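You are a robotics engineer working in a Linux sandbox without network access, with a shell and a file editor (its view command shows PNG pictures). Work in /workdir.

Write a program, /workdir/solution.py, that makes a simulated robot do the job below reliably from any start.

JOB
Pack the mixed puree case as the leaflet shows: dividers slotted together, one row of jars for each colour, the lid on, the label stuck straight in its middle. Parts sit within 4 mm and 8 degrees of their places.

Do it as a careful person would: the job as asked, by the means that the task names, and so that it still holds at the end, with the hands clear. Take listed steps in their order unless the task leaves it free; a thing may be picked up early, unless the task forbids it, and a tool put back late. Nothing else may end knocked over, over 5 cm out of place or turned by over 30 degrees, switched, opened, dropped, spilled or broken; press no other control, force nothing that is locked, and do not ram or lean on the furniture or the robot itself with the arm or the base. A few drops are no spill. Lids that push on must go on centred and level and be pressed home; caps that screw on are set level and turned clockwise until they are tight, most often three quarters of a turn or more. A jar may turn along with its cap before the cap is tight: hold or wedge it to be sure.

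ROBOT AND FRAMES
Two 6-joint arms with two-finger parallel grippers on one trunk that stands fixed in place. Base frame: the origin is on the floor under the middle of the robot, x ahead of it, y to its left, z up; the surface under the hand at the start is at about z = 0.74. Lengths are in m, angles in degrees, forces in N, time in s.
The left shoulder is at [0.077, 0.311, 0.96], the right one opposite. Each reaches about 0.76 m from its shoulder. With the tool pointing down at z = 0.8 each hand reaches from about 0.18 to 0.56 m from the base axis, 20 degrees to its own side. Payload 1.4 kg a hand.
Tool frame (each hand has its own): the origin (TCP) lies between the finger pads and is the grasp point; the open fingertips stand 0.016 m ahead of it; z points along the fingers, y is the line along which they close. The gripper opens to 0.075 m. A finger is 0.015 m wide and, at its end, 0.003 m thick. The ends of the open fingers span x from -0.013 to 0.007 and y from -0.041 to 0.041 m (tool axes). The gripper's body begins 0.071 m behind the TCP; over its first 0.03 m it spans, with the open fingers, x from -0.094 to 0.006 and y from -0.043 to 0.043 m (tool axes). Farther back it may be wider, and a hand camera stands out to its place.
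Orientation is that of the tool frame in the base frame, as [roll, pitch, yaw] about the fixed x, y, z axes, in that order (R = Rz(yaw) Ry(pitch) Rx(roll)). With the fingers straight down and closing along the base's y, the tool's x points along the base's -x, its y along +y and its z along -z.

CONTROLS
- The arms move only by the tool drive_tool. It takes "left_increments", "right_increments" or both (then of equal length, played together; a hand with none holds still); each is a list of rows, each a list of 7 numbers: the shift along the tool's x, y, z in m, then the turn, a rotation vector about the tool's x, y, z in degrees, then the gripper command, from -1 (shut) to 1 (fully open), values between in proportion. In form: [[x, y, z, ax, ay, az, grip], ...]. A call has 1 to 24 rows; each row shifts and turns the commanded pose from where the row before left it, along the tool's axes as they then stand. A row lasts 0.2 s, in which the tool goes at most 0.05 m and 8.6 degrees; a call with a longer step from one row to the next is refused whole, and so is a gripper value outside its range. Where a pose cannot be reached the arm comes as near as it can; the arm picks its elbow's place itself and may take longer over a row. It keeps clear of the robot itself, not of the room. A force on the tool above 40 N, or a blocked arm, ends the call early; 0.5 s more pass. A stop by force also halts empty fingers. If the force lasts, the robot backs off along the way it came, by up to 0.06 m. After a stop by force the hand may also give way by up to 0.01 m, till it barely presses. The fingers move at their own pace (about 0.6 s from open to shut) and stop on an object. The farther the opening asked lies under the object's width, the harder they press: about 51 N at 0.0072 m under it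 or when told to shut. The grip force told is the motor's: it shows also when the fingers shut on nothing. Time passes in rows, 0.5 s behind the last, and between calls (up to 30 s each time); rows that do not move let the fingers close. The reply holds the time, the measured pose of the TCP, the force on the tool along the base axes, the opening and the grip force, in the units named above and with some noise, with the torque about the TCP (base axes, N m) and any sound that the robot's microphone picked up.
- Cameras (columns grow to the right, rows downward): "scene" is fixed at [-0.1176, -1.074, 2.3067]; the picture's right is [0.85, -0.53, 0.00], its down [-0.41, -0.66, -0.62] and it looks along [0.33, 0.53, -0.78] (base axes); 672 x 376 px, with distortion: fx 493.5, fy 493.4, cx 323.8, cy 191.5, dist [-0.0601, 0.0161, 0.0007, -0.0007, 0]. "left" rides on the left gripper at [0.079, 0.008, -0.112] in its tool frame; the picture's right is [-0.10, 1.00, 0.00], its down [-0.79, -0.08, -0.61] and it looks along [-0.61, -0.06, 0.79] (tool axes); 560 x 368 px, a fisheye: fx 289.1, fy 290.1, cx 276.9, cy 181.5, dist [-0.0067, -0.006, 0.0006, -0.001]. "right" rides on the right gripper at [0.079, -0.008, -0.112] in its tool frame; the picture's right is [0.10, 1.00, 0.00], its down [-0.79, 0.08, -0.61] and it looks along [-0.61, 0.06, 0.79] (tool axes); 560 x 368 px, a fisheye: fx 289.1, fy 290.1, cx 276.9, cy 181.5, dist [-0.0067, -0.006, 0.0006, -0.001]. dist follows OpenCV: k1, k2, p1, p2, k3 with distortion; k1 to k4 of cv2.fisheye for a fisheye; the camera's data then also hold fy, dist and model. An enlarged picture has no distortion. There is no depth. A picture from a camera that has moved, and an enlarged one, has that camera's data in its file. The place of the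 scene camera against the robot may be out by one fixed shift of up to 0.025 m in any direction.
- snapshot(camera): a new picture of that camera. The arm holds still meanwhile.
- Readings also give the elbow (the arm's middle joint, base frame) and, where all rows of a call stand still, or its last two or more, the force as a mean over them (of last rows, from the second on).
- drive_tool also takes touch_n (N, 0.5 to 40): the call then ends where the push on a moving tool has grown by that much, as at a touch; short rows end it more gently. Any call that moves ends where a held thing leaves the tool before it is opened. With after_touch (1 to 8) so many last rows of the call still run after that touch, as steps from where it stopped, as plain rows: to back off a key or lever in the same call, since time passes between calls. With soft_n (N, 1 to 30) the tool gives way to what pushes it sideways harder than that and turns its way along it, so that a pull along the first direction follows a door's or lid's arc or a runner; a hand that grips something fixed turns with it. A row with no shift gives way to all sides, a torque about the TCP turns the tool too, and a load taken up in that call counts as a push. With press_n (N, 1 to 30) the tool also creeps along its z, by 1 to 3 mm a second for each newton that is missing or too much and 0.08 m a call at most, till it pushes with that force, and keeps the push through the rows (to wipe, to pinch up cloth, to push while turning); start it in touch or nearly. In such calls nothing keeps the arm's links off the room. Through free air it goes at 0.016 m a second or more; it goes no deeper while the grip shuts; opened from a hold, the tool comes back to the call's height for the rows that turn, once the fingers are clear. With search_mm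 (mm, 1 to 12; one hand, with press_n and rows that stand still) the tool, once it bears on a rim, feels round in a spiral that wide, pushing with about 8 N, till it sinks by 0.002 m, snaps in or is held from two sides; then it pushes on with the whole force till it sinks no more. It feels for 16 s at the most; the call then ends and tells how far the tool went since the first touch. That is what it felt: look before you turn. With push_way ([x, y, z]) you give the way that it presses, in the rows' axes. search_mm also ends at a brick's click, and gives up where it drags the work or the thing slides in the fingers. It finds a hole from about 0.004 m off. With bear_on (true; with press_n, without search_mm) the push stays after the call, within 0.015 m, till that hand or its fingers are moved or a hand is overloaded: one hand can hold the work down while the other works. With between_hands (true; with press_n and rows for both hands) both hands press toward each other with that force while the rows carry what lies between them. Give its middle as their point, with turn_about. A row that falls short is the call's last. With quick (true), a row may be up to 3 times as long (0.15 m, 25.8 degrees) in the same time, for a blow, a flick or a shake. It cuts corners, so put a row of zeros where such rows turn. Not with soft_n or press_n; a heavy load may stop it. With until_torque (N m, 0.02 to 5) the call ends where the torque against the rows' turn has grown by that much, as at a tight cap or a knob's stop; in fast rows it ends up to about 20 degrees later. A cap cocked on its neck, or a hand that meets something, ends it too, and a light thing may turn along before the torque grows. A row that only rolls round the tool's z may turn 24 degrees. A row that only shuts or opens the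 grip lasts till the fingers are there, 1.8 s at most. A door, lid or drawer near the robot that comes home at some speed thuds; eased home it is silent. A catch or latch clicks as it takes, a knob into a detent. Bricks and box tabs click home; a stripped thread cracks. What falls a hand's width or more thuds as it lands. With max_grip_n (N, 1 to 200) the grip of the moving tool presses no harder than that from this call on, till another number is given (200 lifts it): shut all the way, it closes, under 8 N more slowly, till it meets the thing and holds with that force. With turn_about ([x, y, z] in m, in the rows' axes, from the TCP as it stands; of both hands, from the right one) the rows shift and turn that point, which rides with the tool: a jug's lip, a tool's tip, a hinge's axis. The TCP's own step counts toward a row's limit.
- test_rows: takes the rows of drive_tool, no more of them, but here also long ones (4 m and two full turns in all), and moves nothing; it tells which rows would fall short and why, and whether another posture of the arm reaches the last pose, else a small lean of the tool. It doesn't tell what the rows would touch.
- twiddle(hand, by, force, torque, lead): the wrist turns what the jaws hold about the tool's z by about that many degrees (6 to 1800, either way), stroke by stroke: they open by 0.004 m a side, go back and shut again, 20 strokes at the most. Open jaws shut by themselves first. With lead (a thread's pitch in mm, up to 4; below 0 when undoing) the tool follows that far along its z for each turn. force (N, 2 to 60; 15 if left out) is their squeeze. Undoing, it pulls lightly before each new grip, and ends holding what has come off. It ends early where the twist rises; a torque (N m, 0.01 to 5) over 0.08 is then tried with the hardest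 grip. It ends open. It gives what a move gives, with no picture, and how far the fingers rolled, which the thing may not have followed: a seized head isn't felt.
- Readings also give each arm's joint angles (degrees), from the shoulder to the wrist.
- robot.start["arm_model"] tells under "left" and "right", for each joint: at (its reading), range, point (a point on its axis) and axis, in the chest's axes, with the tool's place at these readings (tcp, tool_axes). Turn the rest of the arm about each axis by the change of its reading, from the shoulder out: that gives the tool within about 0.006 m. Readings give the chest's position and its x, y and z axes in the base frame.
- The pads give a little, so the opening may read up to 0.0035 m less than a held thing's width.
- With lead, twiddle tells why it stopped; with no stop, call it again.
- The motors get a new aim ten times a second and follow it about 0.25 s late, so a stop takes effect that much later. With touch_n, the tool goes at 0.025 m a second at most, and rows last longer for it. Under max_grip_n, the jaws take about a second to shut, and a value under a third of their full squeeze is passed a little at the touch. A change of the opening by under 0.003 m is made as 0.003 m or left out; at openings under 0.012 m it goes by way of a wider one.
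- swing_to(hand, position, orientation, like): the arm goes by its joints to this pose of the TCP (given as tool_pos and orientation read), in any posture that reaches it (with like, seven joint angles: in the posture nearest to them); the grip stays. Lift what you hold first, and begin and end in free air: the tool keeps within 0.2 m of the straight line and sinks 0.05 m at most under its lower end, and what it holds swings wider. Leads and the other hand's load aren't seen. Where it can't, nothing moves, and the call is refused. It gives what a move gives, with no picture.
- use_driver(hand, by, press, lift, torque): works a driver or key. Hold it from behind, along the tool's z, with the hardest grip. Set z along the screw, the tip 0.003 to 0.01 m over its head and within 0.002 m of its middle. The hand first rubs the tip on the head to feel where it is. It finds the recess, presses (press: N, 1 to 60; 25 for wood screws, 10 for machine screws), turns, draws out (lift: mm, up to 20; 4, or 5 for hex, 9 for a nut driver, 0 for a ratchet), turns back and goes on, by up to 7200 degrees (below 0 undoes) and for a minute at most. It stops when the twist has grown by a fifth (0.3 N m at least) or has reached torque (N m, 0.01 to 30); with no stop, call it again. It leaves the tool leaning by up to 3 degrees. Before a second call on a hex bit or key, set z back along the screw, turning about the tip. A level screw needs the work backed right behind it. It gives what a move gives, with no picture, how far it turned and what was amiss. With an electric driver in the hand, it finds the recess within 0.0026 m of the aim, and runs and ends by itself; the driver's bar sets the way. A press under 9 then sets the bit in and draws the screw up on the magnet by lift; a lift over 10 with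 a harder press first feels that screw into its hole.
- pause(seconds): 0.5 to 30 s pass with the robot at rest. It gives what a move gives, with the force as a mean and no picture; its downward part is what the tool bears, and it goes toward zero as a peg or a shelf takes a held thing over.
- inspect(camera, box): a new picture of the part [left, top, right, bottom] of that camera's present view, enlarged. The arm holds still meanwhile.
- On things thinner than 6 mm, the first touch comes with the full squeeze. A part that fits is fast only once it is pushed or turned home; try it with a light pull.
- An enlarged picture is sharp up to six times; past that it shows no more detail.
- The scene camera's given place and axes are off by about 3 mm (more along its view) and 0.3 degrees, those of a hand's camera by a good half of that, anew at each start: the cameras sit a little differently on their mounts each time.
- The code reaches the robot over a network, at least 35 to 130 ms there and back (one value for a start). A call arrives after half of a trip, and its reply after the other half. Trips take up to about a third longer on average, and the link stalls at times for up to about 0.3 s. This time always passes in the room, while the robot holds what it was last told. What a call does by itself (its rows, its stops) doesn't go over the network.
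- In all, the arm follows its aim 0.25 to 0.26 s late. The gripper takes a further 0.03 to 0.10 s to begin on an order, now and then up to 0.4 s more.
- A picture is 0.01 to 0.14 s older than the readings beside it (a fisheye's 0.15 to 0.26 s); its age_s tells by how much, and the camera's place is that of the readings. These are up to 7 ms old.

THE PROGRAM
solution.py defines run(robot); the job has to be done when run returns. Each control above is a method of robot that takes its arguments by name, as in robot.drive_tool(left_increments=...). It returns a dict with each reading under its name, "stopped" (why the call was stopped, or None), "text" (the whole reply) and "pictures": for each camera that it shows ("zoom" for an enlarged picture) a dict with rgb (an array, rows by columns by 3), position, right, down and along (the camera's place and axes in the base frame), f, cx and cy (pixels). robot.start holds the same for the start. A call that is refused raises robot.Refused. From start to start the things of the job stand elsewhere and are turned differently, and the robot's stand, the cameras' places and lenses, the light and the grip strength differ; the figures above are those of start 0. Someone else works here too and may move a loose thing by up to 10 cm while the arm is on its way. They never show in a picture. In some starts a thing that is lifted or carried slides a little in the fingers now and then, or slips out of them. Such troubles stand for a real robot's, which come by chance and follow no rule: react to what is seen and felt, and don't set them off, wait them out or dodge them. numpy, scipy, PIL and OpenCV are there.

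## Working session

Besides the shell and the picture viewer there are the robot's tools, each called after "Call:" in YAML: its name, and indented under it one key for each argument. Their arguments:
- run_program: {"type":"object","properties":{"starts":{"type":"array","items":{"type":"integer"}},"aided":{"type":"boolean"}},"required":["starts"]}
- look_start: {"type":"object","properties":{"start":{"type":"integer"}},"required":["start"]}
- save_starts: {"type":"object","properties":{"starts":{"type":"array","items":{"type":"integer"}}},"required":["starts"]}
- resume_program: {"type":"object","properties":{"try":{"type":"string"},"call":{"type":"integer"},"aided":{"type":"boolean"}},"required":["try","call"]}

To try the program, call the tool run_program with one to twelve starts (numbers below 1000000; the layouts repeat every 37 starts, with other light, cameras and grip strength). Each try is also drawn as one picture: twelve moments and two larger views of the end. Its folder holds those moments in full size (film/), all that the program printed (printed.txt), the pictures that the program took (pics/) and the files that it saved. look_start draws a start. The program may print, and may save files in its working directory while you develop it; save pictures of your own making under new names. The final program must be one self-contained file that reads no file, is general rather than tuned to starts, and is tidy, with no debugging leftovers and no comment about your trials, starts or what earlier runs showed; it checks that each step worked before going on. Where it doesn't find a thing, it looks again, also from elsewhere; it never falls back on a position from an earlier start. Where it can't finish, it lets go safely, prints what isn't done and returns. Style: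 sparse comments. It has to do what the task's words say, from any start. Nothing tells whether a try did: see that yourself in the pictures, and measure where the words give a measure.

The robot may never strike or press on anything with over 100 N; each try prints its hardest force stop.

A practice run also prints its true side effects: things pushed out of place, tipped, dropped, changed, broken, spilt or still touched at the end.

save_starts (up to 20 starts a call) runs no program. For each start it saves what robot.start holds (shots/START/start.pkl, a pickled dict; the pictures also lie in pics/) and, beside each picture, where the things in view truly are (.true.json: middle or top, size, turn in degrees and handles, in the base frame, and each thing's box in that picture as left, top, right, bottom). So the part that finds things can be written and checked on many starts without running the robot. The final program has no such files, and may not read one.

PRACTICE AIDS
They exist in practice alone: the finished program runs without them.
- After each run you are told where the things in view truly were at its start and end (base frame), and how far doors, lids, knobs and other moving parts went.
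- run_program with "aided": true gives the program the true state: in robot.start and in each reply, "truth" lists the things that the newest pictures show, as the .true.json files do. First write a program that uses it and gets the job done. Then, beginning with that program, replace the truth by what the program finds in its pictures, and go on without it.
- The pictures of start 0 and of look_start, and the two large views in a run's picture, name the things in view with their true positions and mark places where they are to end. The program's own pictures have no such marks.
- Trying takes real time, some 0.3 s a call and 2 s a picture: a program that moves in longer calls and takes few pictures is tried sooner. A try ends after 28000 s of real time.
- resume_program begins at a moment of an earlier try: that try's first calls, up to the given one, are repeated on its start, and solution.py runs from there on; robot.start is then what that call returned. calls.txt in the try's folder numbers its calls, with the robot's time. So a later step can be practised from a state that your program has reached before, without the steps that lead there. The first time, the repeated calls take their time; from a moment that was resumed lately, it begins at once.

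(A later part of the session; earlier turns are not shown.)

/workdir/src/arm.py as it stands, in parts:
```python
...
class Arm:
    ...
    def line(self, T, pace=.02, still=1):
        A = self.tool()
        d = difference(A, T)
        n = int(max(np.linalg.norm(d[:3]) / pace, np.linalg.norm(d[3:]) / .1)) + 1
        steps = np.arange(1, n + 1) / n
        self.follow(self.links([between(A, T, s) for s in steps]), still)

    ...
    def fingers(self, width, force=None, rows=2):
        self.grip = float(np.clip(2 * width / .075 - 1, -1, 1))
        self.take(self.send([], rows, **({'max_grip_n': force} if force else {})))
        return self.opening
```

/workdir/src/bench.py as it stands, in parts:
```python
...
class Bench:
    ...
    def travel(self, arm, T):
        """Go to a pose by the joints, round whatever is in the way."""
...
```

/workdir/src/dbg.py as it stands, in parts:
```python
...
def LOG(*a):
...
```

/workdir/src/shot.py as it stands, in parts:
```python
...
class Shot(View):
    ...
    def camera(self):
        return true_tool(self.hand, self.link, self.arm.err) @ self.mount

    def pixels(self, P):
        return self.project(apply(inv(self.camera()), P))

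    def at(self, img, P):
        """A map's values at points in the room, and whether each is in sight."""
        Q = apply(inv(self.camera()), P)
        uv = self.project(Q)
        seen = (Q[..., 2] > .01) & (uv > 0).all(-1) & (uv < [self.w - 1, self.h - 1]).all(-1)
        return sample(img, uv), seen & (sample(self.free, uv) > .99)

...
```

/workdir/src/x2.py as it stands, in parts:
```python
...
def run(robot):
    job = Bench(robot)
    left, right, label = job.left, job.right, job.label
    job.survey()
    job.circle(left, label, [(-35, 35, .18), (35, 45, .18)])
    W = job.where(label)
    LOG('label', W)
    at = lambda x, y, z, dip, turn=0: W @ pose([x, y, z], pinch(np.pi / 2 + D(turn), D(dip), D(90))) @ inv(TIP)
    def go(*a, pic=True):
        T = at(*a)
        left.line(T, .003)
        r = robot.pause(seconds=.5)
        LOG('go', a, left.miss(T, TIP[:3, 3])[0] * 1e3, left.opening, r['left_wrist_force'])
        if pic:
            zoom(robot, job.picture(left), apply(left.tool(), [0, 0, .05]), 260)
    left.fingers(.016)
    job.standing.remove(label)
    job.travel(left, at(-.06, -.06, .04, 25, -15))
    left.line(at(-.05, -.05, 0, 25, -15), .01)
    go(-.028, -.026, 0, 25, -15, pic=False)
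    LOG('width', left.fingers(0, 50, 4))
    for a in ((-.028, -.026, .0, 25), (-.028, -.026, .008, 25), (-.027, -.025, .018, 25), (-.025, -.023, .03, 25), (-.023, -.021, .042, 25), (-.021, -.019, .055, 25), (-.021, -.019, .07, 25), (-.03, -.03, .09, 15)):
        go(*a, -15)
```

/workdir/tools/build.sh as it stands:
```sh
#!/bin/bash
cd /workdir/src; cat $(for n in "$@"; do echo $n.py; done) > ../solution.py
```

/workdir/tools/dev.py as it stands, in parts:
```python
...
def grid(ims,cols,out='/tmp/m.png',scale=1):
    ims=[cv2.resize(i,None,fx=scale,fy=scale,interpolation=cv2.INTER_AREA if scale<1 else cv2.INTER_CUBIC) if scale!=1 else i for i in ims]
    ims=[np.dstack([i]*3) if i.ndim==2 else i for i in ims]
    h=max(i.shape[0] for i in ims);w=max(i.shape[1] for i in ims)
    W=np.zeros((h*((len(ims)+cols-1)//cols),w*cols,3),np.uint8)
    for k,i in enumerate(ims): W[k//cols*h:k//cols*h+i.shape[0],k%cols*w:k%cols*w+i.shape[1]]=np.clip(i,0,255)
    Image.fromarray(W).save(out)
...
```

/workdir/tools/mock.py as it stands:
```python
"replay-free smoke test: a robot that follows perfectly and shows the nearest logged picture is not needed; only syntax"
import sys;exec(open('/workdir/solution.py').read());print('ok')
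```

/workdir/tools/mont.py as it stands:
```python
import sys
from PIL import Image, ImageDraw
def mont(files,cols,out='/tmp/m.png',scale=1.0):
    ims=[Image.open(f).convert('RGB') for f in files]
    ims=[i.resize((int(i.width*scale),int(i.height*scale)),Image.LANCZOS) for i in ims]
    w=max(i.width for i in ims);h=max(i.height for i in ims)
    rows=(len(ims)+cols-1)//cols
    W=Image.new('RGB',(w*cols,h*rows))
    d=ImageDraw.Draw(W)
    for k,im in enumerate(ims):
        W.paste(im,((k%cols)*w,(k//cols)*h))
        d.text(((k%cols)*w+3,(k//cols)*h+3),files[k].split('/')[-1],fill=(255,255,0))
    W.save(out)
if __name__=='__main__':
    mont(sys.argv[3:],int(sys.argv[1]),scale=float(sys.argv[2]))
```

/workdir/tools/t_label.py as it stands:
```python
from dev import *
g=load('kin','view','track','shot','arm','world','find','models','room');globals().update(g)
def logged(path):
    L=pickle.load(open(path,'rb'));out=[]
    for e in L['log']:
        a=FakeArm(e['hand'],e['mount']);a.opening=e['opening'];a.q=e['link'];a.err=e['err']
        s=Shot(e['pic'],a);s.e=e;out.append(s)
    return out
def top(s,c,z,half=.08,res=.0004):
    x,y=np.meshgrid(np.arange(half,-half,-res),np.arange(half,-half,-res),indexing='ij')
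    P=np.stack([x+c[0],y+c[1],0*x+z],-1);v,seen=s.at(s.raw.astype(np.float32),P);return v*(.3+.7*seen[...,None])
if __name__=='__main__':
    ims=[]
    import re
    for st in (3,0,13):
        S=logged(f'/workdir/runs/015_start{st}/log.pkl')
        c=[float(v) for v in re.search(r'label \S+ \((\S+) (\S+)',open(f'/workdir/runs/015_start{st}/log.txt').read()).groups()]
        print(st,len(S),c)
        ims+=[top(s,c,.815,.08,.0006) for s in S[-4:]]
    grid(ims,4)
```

Call:
run_program:
  starts: [0]
  aided: true

```text
start 0: the program ran to its end; ended at 146 s after 85 calls; force stops 0; side effects: none; picture: runs/022_start0/film.png
truly, at the start (base frame, m): puree case middle [0.484, -0.066, 0.777], turned -89.0 degrees; long divider strip middle [0.332, -0.307, 0.772], turned -94.0 degrees; long divider strip middle [0.362, -0.308, 0.772], turned -94.0 degrees; short divider strip middle [0.391, -0.31, 0.773], turned -94.0 degrees; short divider strip middle [0.421, -0.312, 0.773], turned -94.0 degrees; short divider strip middle [0.451, -0.314, 0.773], turned -94.0 degrees; puree jar middle [0.385, 0.372, 0.774], turned 77.0 degrees; puree jar middle [0.639, 0.192, 0.774], turned -55.0 degrees; puree jar middle [0.348, 0.119, 0.774], turned -125.0 degrees; puree jar middle [0.454, 0.104, 0.774], turned -73.0 degrees; puree jar middle [0.472, 0.402, 0.774], turned -42.0 degrees; puree jar middle [0.552, 0.262, 0.774], turned 167.0 degrees; puree jar middle [0.44, 0.272, 0.774], turned 44.0 degrees; puree jar middle [0.544, 0.172, 0.774], turned -94.0 degrees; puree jar middle [0.581, 0.363, 0.774], turned 158.0 degrees; puree jar middle [0.357, 0.259, 0.774], turned 7.0 degrees
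truly, at the end (base frame, m): puree case middle [0.484, -0.066, 0.777], turned -89.0 degrees; long divider strip middle [0.332, -0.307, 0.772], turned -94.0 degrees; long divider strip middle [0.362, -0.308, 0.772], turned -94.0 degrees; short divider strip middle [0.391, -0.31, 0.773], turned -94.0 degrees; short divider strip middle [0.421, -0.312, 0.773], turned -94.0 degrees; short divider strip middle [0.451, -0.314, 0.773], turned -94.0 degrees; puree jar middle [0.385, 0.372, 0.774], turned 77.0 degrees; puree jar middle [0.639, 0.192, 0.774], turned -55.0 degrees; puree jar middle [0.348, 0.119, 0.774], turned -125.0 degrees; puree jar middle [0.454, 0.104, 0.774], turned -73.0 degrees; puree jar middle [0.472, 0.402, 0.774], turned -42.0 degrees; puree jar middle [0.552, 0.262, 0.774], turned 167.0 degrees; puree jar middle [0.44, 0.272, 0.774], turned 44.0 degrees; puree jar middle [0.544, 0.172, 0.774], turned -94.0 degrees; puree jar middle [0.581, 0.363, 0.774], turned 158.0 degrees; puree jar middle [0.357, 0.259, 0.774], turned 7.0 degrees
```

```bash
cd /workdir && grep -E "^#.* (go|width|peel|stopped)" runs/022_start0/log.txt | cut -c1-220; python3 tools/mont.py 4 .5 runs/022_start0/pics/*zoom.png
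```

```text
#20 go (-0.028, -0.026, 0, 25, -15) [ 0.1  0.9 -2.7] 0.016 [-3.7, -0.6, 2.4]
#20 width 0
#20 go (-0.028, -0.026, 0.0, 25, -15) [0.4 0.  1.7] 0 [-3.1, -1.6, 2.1]
#21 go (-0.028, -0.026, 0.008, 25, -15) [-1.6 -0.2  0.2] 0 [0.4, -0.2, -2.1]
#22 go (-0.027, -0.025, 0.018, 25, -15) [0.4 0.2 0.5] 0 [3.9, 2.1, -3.1]
#23 go (-0.025, -0.023, 0.03, 25, -15) [ 0.  -1.   0.1] 0 [0.2, 0.2, -3.4]
#24 go (-0.023, -0.021, 0.042, 25, -15) [-0.   0.8  0.4] 0 [-0.9, 0.0, -2.9]
#25 go (-0.021, -0.019, 0.055, 25, -15) [-0.9 -0.5 -1.6] 0 [-0.8, -0.7, -1.9]
#26 go (-0.021, -0.019, 0.07, 25, -15) [-0.9  0.8 -0.1] 0 [-0.9, -0.5, -1.9]
#27 go (-0.03, -0.03, 0.09, 15, -15) [ 0.9 -1.5  1.5] 0 [0.7, -0.4, 2.4]
```

View /tmp/m.png

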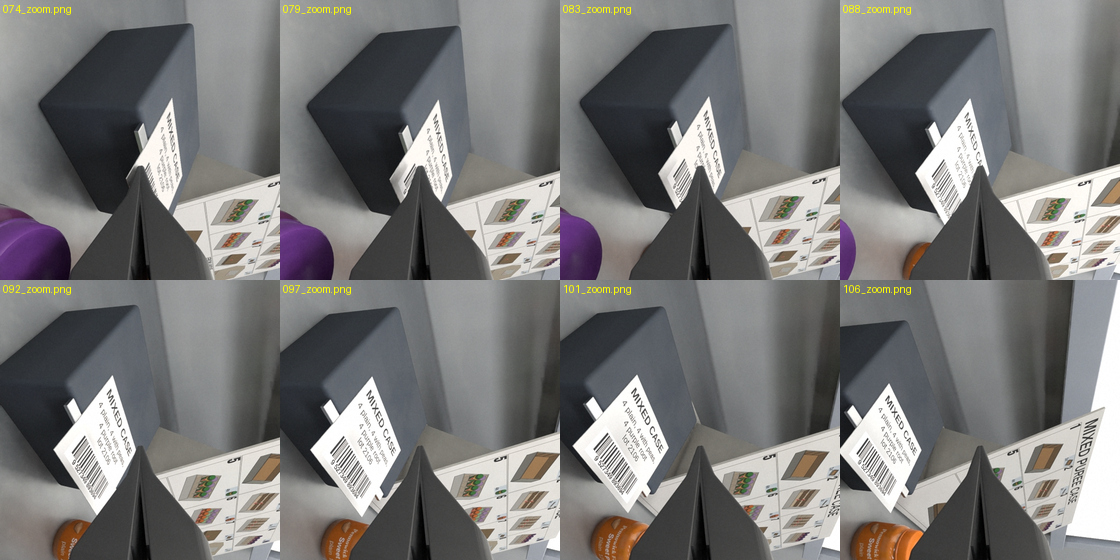

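```bash
cd /workdir && python3 - <<'EOF'
def sub(f,a,b):
    s=open(f).read();assert a in s,(f,a);open(f,'w').write(s.replace(a,b,1))
f='src/x2.py'
sub(f,"left.fingers(.016)","left.fingers(.024)")
sub(f,"left.line(at(-.05, -.05, 0, 25, -15), .01)\n    go(-.028, -.026, 0, 25, -15, pic=False)","left.line(at(-.04, -.055, -.003, 25, -15), .01)\n    go(-.028, -.025, -.003, 25, -15)")
sub(f,"(-.028, -.026, .0, 25), ","")
EOF
tools/build.sh kin view track shot arm world find models room bench x2 dbg && python3 tools/mock.py
```

```text
ok
```

Call:
run_program:
  starts: [0]
  aided: true

```text
start 0: the program ran to its end; ended at 141 s after 83 calls; force stops 0; side effects: case label is still touched; case label does not stay where it was left; picture: runs/023_start0/film.png
truly, at the start (base frame, m): puree case middle [0.484, -0.066, 0.777], turned -89.0 degrees; long divider strip middle [0.332, -0.307, 0.772], turned -94.0 degrees; long divider strip middle [0.362, -0.308, 0.772], turned -94.0 degrees; short divider strip middle [0.391, -0.31, 0.773], turned -94.0 degrees; short divider strip middle [0.421, -0.312, 0.773], turned -94.0 degrees; short divider strip middle [0.451, -0.314, 0.773], turned -94.0 degrees; puree jar middle [0.385, 0.372, 0.774], turned 77.0 degrees; puree jar middle [0.639, 0.192, 0.774], turned -55.0 degrees; puree jar middle [0.348, 0.119, 0.774], turned -125.0 degrees; puree jar middle [0.454, 0.104, 0.774], turned -73.0 degrees; puree jar middle [0.472, 0.402, 0.774], turned -42.0 degrees; puree jar middle [0.552, 0.262, 0.774], turned 167.0 degrees; puree jar middle [0.44, 0.272, 0.774], turned 44.0 degrees; puree jar middle [0.544, 0.172, 0.774], turned -94.0 degrees; puree jar middle [0.581, 0.363, 0.774],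 turned 158.0 degrees; puree jar middle [0.357, 0.259, 0.774], turned 7.0 degrees
truly, at the end (base frame, m): puree case middle [0.484, -0.066, 0.777], turned -89.0 degrees; long divider strip middle [0.332, -0.307, 0.772], turned -94.0 degrees; long divider strip middle [0.362, -0.308, 0.772], turned -94.0 degrees; short divider strip middle [0.391, -0.31, 0.773], turned -94.0 degrees; short divider strip middle [0.421, -0.312, 0.773], turned -94.0 degrees; short divider strip middle [0.451, -0.314, 0.773], turned -94.0 degrees; puree jar middle [0.385, 0.372, 0.774], turned 77.0 degrees; puree jar middle [0.639, 0.192, 0.774], turned -55.0 degrees; puree jar middle [0.348, 0.119, 0.774], turned -125.0 degrees; puree jar middle [0.454, 0.104, 0.774], turned -73.0 degrees; puree jar middle [0.472, 0.402, 0.774], turned -42.0 degrees; puree jar middle [0.553, 0.261, 0.774], turned 166.0 degrees; puree jar middle [0.44, 0.272, 0.774], turned 44.0 degrees; puree jar middle [0.544, 0.172, 0.774], turned -94.0 degrees; puree jar middle [0.582, 0.362, 0.774], turned 158.0 degrees; puree jar middle [0.357, 0.259, 0.774], turned 7.0 degrees
```

```bash
cd /workdir && grep -E "^#.* (go|width|peel|stopped)" runs/023_start0/log.txt | cut -c1-220; python3 tools/mont.py 4 .5 runs/023_start0/pics/*zoom.png
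```

```text
#20 go (-0.028, -0.025, -0.003, 25, -15) [0.  1.2 0.2] 0.0239 [-4.6, -0.3, 3.1]
#21 width 0
#21 go (-0.028, -0.026, 0.008, 25, -15) [0.6 0.3 2. ] 0 [4.9, -1.3, -4.0]
#22 go (-0.027, -0.025, 0.018, 25, -15) [1.1 0.3 4.7] 0 [1.3, 1.0, -3.0]
#23 go (-0.025, -0.023, 0.03, 25, -15) [ 0.8 -1.   1.8] 0 [1.1, -0.3, -3.8]
#24 go (-0.023, -0.021, 0.042, 25, -15) [-0.4 -0.2 -0.4] 0 [-0.7, -0.3, -2.7]
#25 go (-0.021, -0.019, 0.055, 25, -15) [-1.1  2.6 -1.6] 0 [-0.4, 0.7, -2.9]
#26 go (-0.021, -0.019, 0.07, 25, -15) [-0.6 -0.3 -1.5] 0 [-0.4, 0.0, -3.0]
#27 go (-0.03, -0.03, 0.09, 15, -15) [ 0.5 -0.6  2.2] 0 [0.0, -0.5, 1.7]
```

View /tmp/m.png

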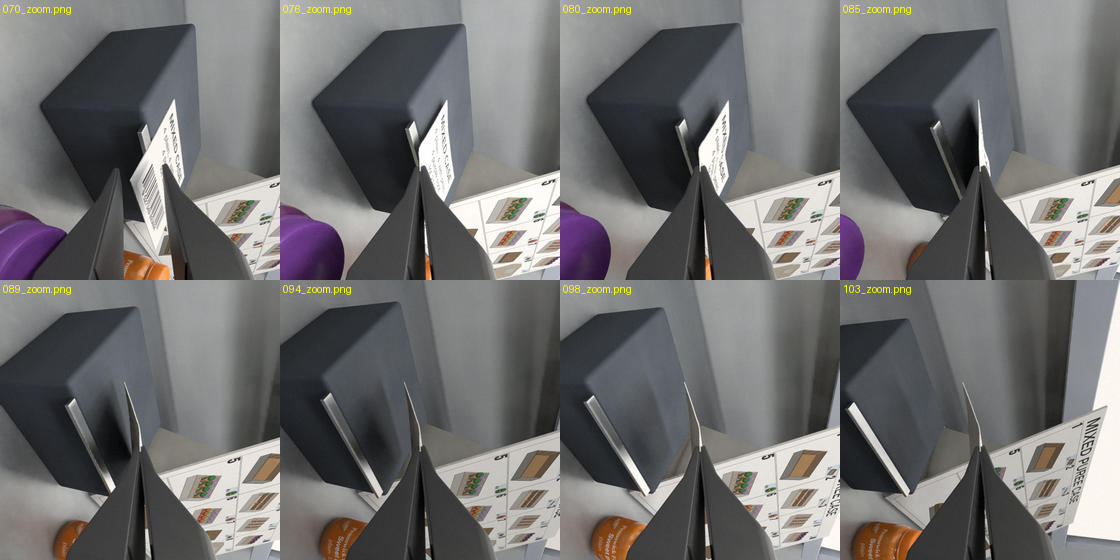

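```bash
cd /workdir
python3 - <<'EOF'
s=open('/workdir/src/x2.py').read()
i=s.index("    left.fingers(.024)")
s=s[:i]+'''    left.fingers(.024)
    job.standing.remove(label)
    job.travel(left, at(0, -.07, .04, 28))
    left.line(at(0, -.055, -.003, 28), .01)
    go(0, -.026, -.003, 28, pic=False)
    LOG('width', left.fingers(0, 50, 4))
    for a in ((0, -.026, .008, 28), (0, -.025, .018, 28), (0, -.023, .03, 28), (0, -.021, .042, 28)):
        go(*a)
'''
open('/workdir/src/x2.py','w').write(s)
EOF
tools/build.sh kin view track shot arm world find models room bench x2 dbg && python3 tools/mock.py
```

```text
ok
```

Call:
run_program:
  starts: [0]
  aided: true

```text
start 0: the program ran to its end; ended at 131 s after 68 calls; force stops 0; side effects: case label is still touched; picture: runs/024_start0/film.png
truly, at the start (base frame, m): puree case middle [0.484, -0.066, 0.777], turned -89.0 degrees; long divider strip middle [0.332, -0.307, 0.772], turned -94.0 degrees; long divider strip middle [0.362, -0.308, 0.772], turned -94.0 degrees; short divider strip middle [0.391, -0.31, 0.773], turned -94.0 degrees; short divider strip middle [0.421, -0.312, 0.773], turned -94.0 degrees; short divider strip middle [0.451, -0.314, 0.773], turned -94.0 degrees; puree jar middle [0.385, 0.372, 0.774], turned 77.0 degrees; puree jar middle [0.639, 0.192, 0.774], turned -55.0 degrees; puree jar middle [0.348, 0.119, 0.774], turned -125.0 degrees; puree jar middle [0.454, 0.104, 0.774], turned -73.0 degrees; puree jar middle [0.472, 0.402, 0.774], turned -42.0 degrees; puree jar middle [0.552, 0.262, 0.774], turned 167.0 degrees; puree jar middle [0.44, 0.272, 0.774], turned 44.0 degrees; puree jar middle [0.544, 0.172, 0.774], turned -94.0 degrees;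 puree jar middle [0.581, 0.363, 0.774], turned 158.0 degrees; puree jar middle [0.357, 0.259, 0.774], turned 7.0 degrees
truly, at the end (base frame, m): puree case middle [0.481, -0.096, 0.777], turned -88.0 degrees; long divider strip middle [0.332, -0.307, 0.772], turned -94.0 degrees; long divider strip middle [0.362, -0.308, 0.772], turned -94.0 degrees; short divider strip middle [0.391, -0.31, 0.773], turned -94.0 degrees; short divider strip middle [0.421, -0.312, 0.773], turned -94.0 degrees; short divider strip middle [0.451, -0.314, 0.773], turned -94.0 degrees; puree jar middle [0.385, 0.372, 0.774], turned 77.0 degrees; puree jar middle [0.639, 0.192, 0.774], turned -55.0 degrees; puree jar middle [0.348, 0.119, 0.774], turned -125.0 degrees; puree jar middle [0.454, 0.104, 0.774], turned -73.0 degrees; puree jar middle [0.472, 0.402, 0.774], turned -42.0 degrees; puree jar middle [0.552, 0.262, 0.774], turned 167.0 degrees; puree jar middle [0.44, 0.272, 0.774], turned 44.0 degrees; puree jar middle [0.544, 0.172, 0.774], turned -94.0 degrees; puree jar middle [0.581, 0.363, 0.774], turned 158.0 degrees; puree jar middle [0.357, 0.259, 0.774], turned 7.0 degrees
```

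```bash
cd /workdir && grep -E "^#.* (go|width|peel|stopped)" runs/024_start0/log.txt | cut -c1-220; python3 tools/mont.py 4 .5 runs/024_start0/pics/*zoom.png
```

```text
#20 go (0, -0.026, -0.003, 28) [-2.3 -1.1 -3. ] 0.0239 [-4.4, 0.6, 1.9]
#20 width 0.0001
#20 go (0, -0.026, 0.008, 28) [-2.3 -0.7  5.9] 0.0001 [12.1, -1.3, -6.9]
#21 go (0, -0.025, 0.018, 28) [ 4.7  1.5 13.2] 0.0001 [14.7, 0.5, -9.7]
#22 go (0, -0.023, 0.03, 28) [ 9.4  0.7 23.6] 0.0001 [9.9, 1.7, -11.4]
#23 go (0, -0.021, 0.042, 28) [16.6  0.4 33.6] 0.0001 [8.9, 0.4, -14.3]
```

View /tmp/m.png

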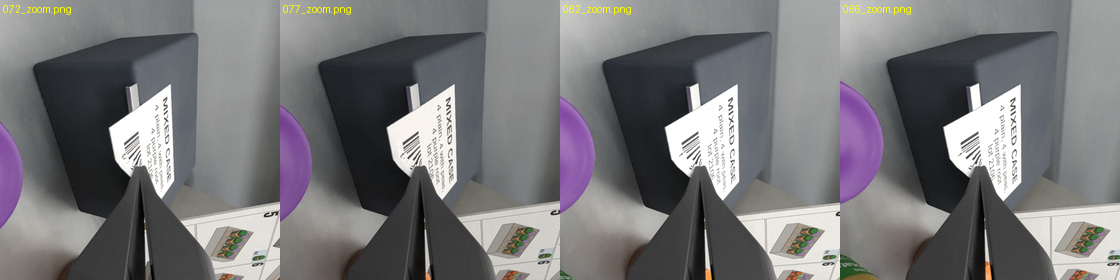

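```bash
cd /workdir
grep -E "plan|hover|width|down" runs/011_start14/log.txt | cut -c1-110 | sed -n '1,60p' | grep -E "hover|plan"; cd tools; python3 - <<'EOF'
from t_label import *
S=logged('/workdir/runs/011_start14/log.pkl')
print([(k,s.hand[0],s.e['held'].get('right',[''])[0][:7]) for k,s in enumerate(S) if s.hand=='right' and s.e['held']])
EOF
```

```text
#17 plan long strip 1 (0.0051 -0.0000 -0.0018|[180.  15.  -0.]) (0.0000 -0.0285 0.0520|[   0.    0. -180.])
#23 hover [1.8 0.6 1. ] True [0.1 0.3 1.2]
#30 plan long strip 2 (0.0051 -0.0000 -0.0018|[180.  15.  -0.]) (0.0000 0.0285 0.0520|[   0.    0. -180.])
#36 hover [1.3 1.2 0.5] True [ 0.3 -0.6  0.2]
#43 plan short strip 1 (0.0051 -0.0000 -0.0018|[180.  15.  -0.]) (-0.0570 0.0000 0.0540|[ 0.  0. 90.])
#49 hover [-0.6 -0.1 -2.1] False [1.9 1.  2.3]
#56 plan short strip 2 (0.0051 -0.0000 -0.0018|[180.  15.  -0.]) (0.0000 0.0000 0.0540|[ 0.  0. 90.])
#62 hover [-1.7 -1.3  0.2] False [-0.6 -0.2 -0.8]
#69 plan short strip 3 (0.0051 -0.0000 -0.0018|[180.  15.  -0.]) (0.0570 0.0000 0.0540|[ 0.  0. 90.])
#75 hover [-0.1  0.2 -0.2] True [-0.1  0.2 -0.2]
[(19, 'r', 'long st'), (20, 'r', 'long st'), (21, 'r', 'long st'), (23, 'r', 'long st'), (25, 'r', 'long st'), (27, 'r', 'long st'), (32, 'r', 'long st'), (33, 'r', 'long st'), (34, 'r', 'long st'), (36, 'r', 'long st'), (38, 'r', 'long st'), (40, 'r', 'long st'), (45, 'r', 'short s'), (46, 'r', 'short s'), (47, 'r', 'short s'), (49, 'r', 'short s'), (51, 'r', 'short s'), (53, 'r', 'short s'), (58, 'r', 'short s'), (59, 'r', 'short s'), (60, 'r', 'short s'), (62, 'r', 'short s'), (64, 'r', 'short s'), (66, 'r', 'short s'), (71, 'r', 'short s'), (72, 'r', 'short s'), (73, 'r', 'short s'), (75, 'r', 'short s'), (77, 'r', 'short s'), (79, 'r', 'short s')]
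```

```bash
cd /workdir/tools; python3 - <<'EOF'
from t_label import *
S=logged('/workdir/runs/011_start14/log.pkl')
grid([S[k].raw[:300,140:420] for k in (32,36,58,62)],4)
EOF
```

```text
(no output)
```

View /tmp/m.png

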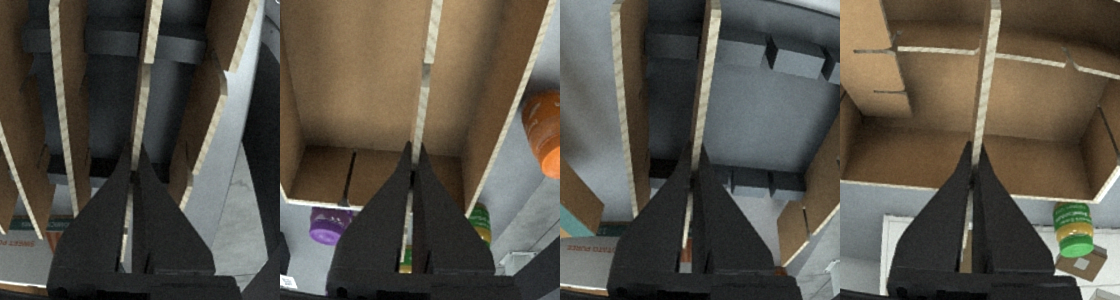

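```bash
cd /workdir/tools; python3 - <<'EOF'
from t_label import *
S=logged('/workdir/runs/011_start14/log.pkl')
ims=[]
for k in (37,63):
    s=S[k];u,v=s.pixels(s.e['held']['right'][1][:3,3]).astype(int)
    ims.append(s.raw[max(v-60,0):v+120,u-140:u+140][::-1,::-1]);print(s.hand,s.camera()[:3,3])
grid(ims,2,scale=2)
EOF
```

```text
left [0.284 0.213 0.995]
left [0.293 0.193 0.955]
```

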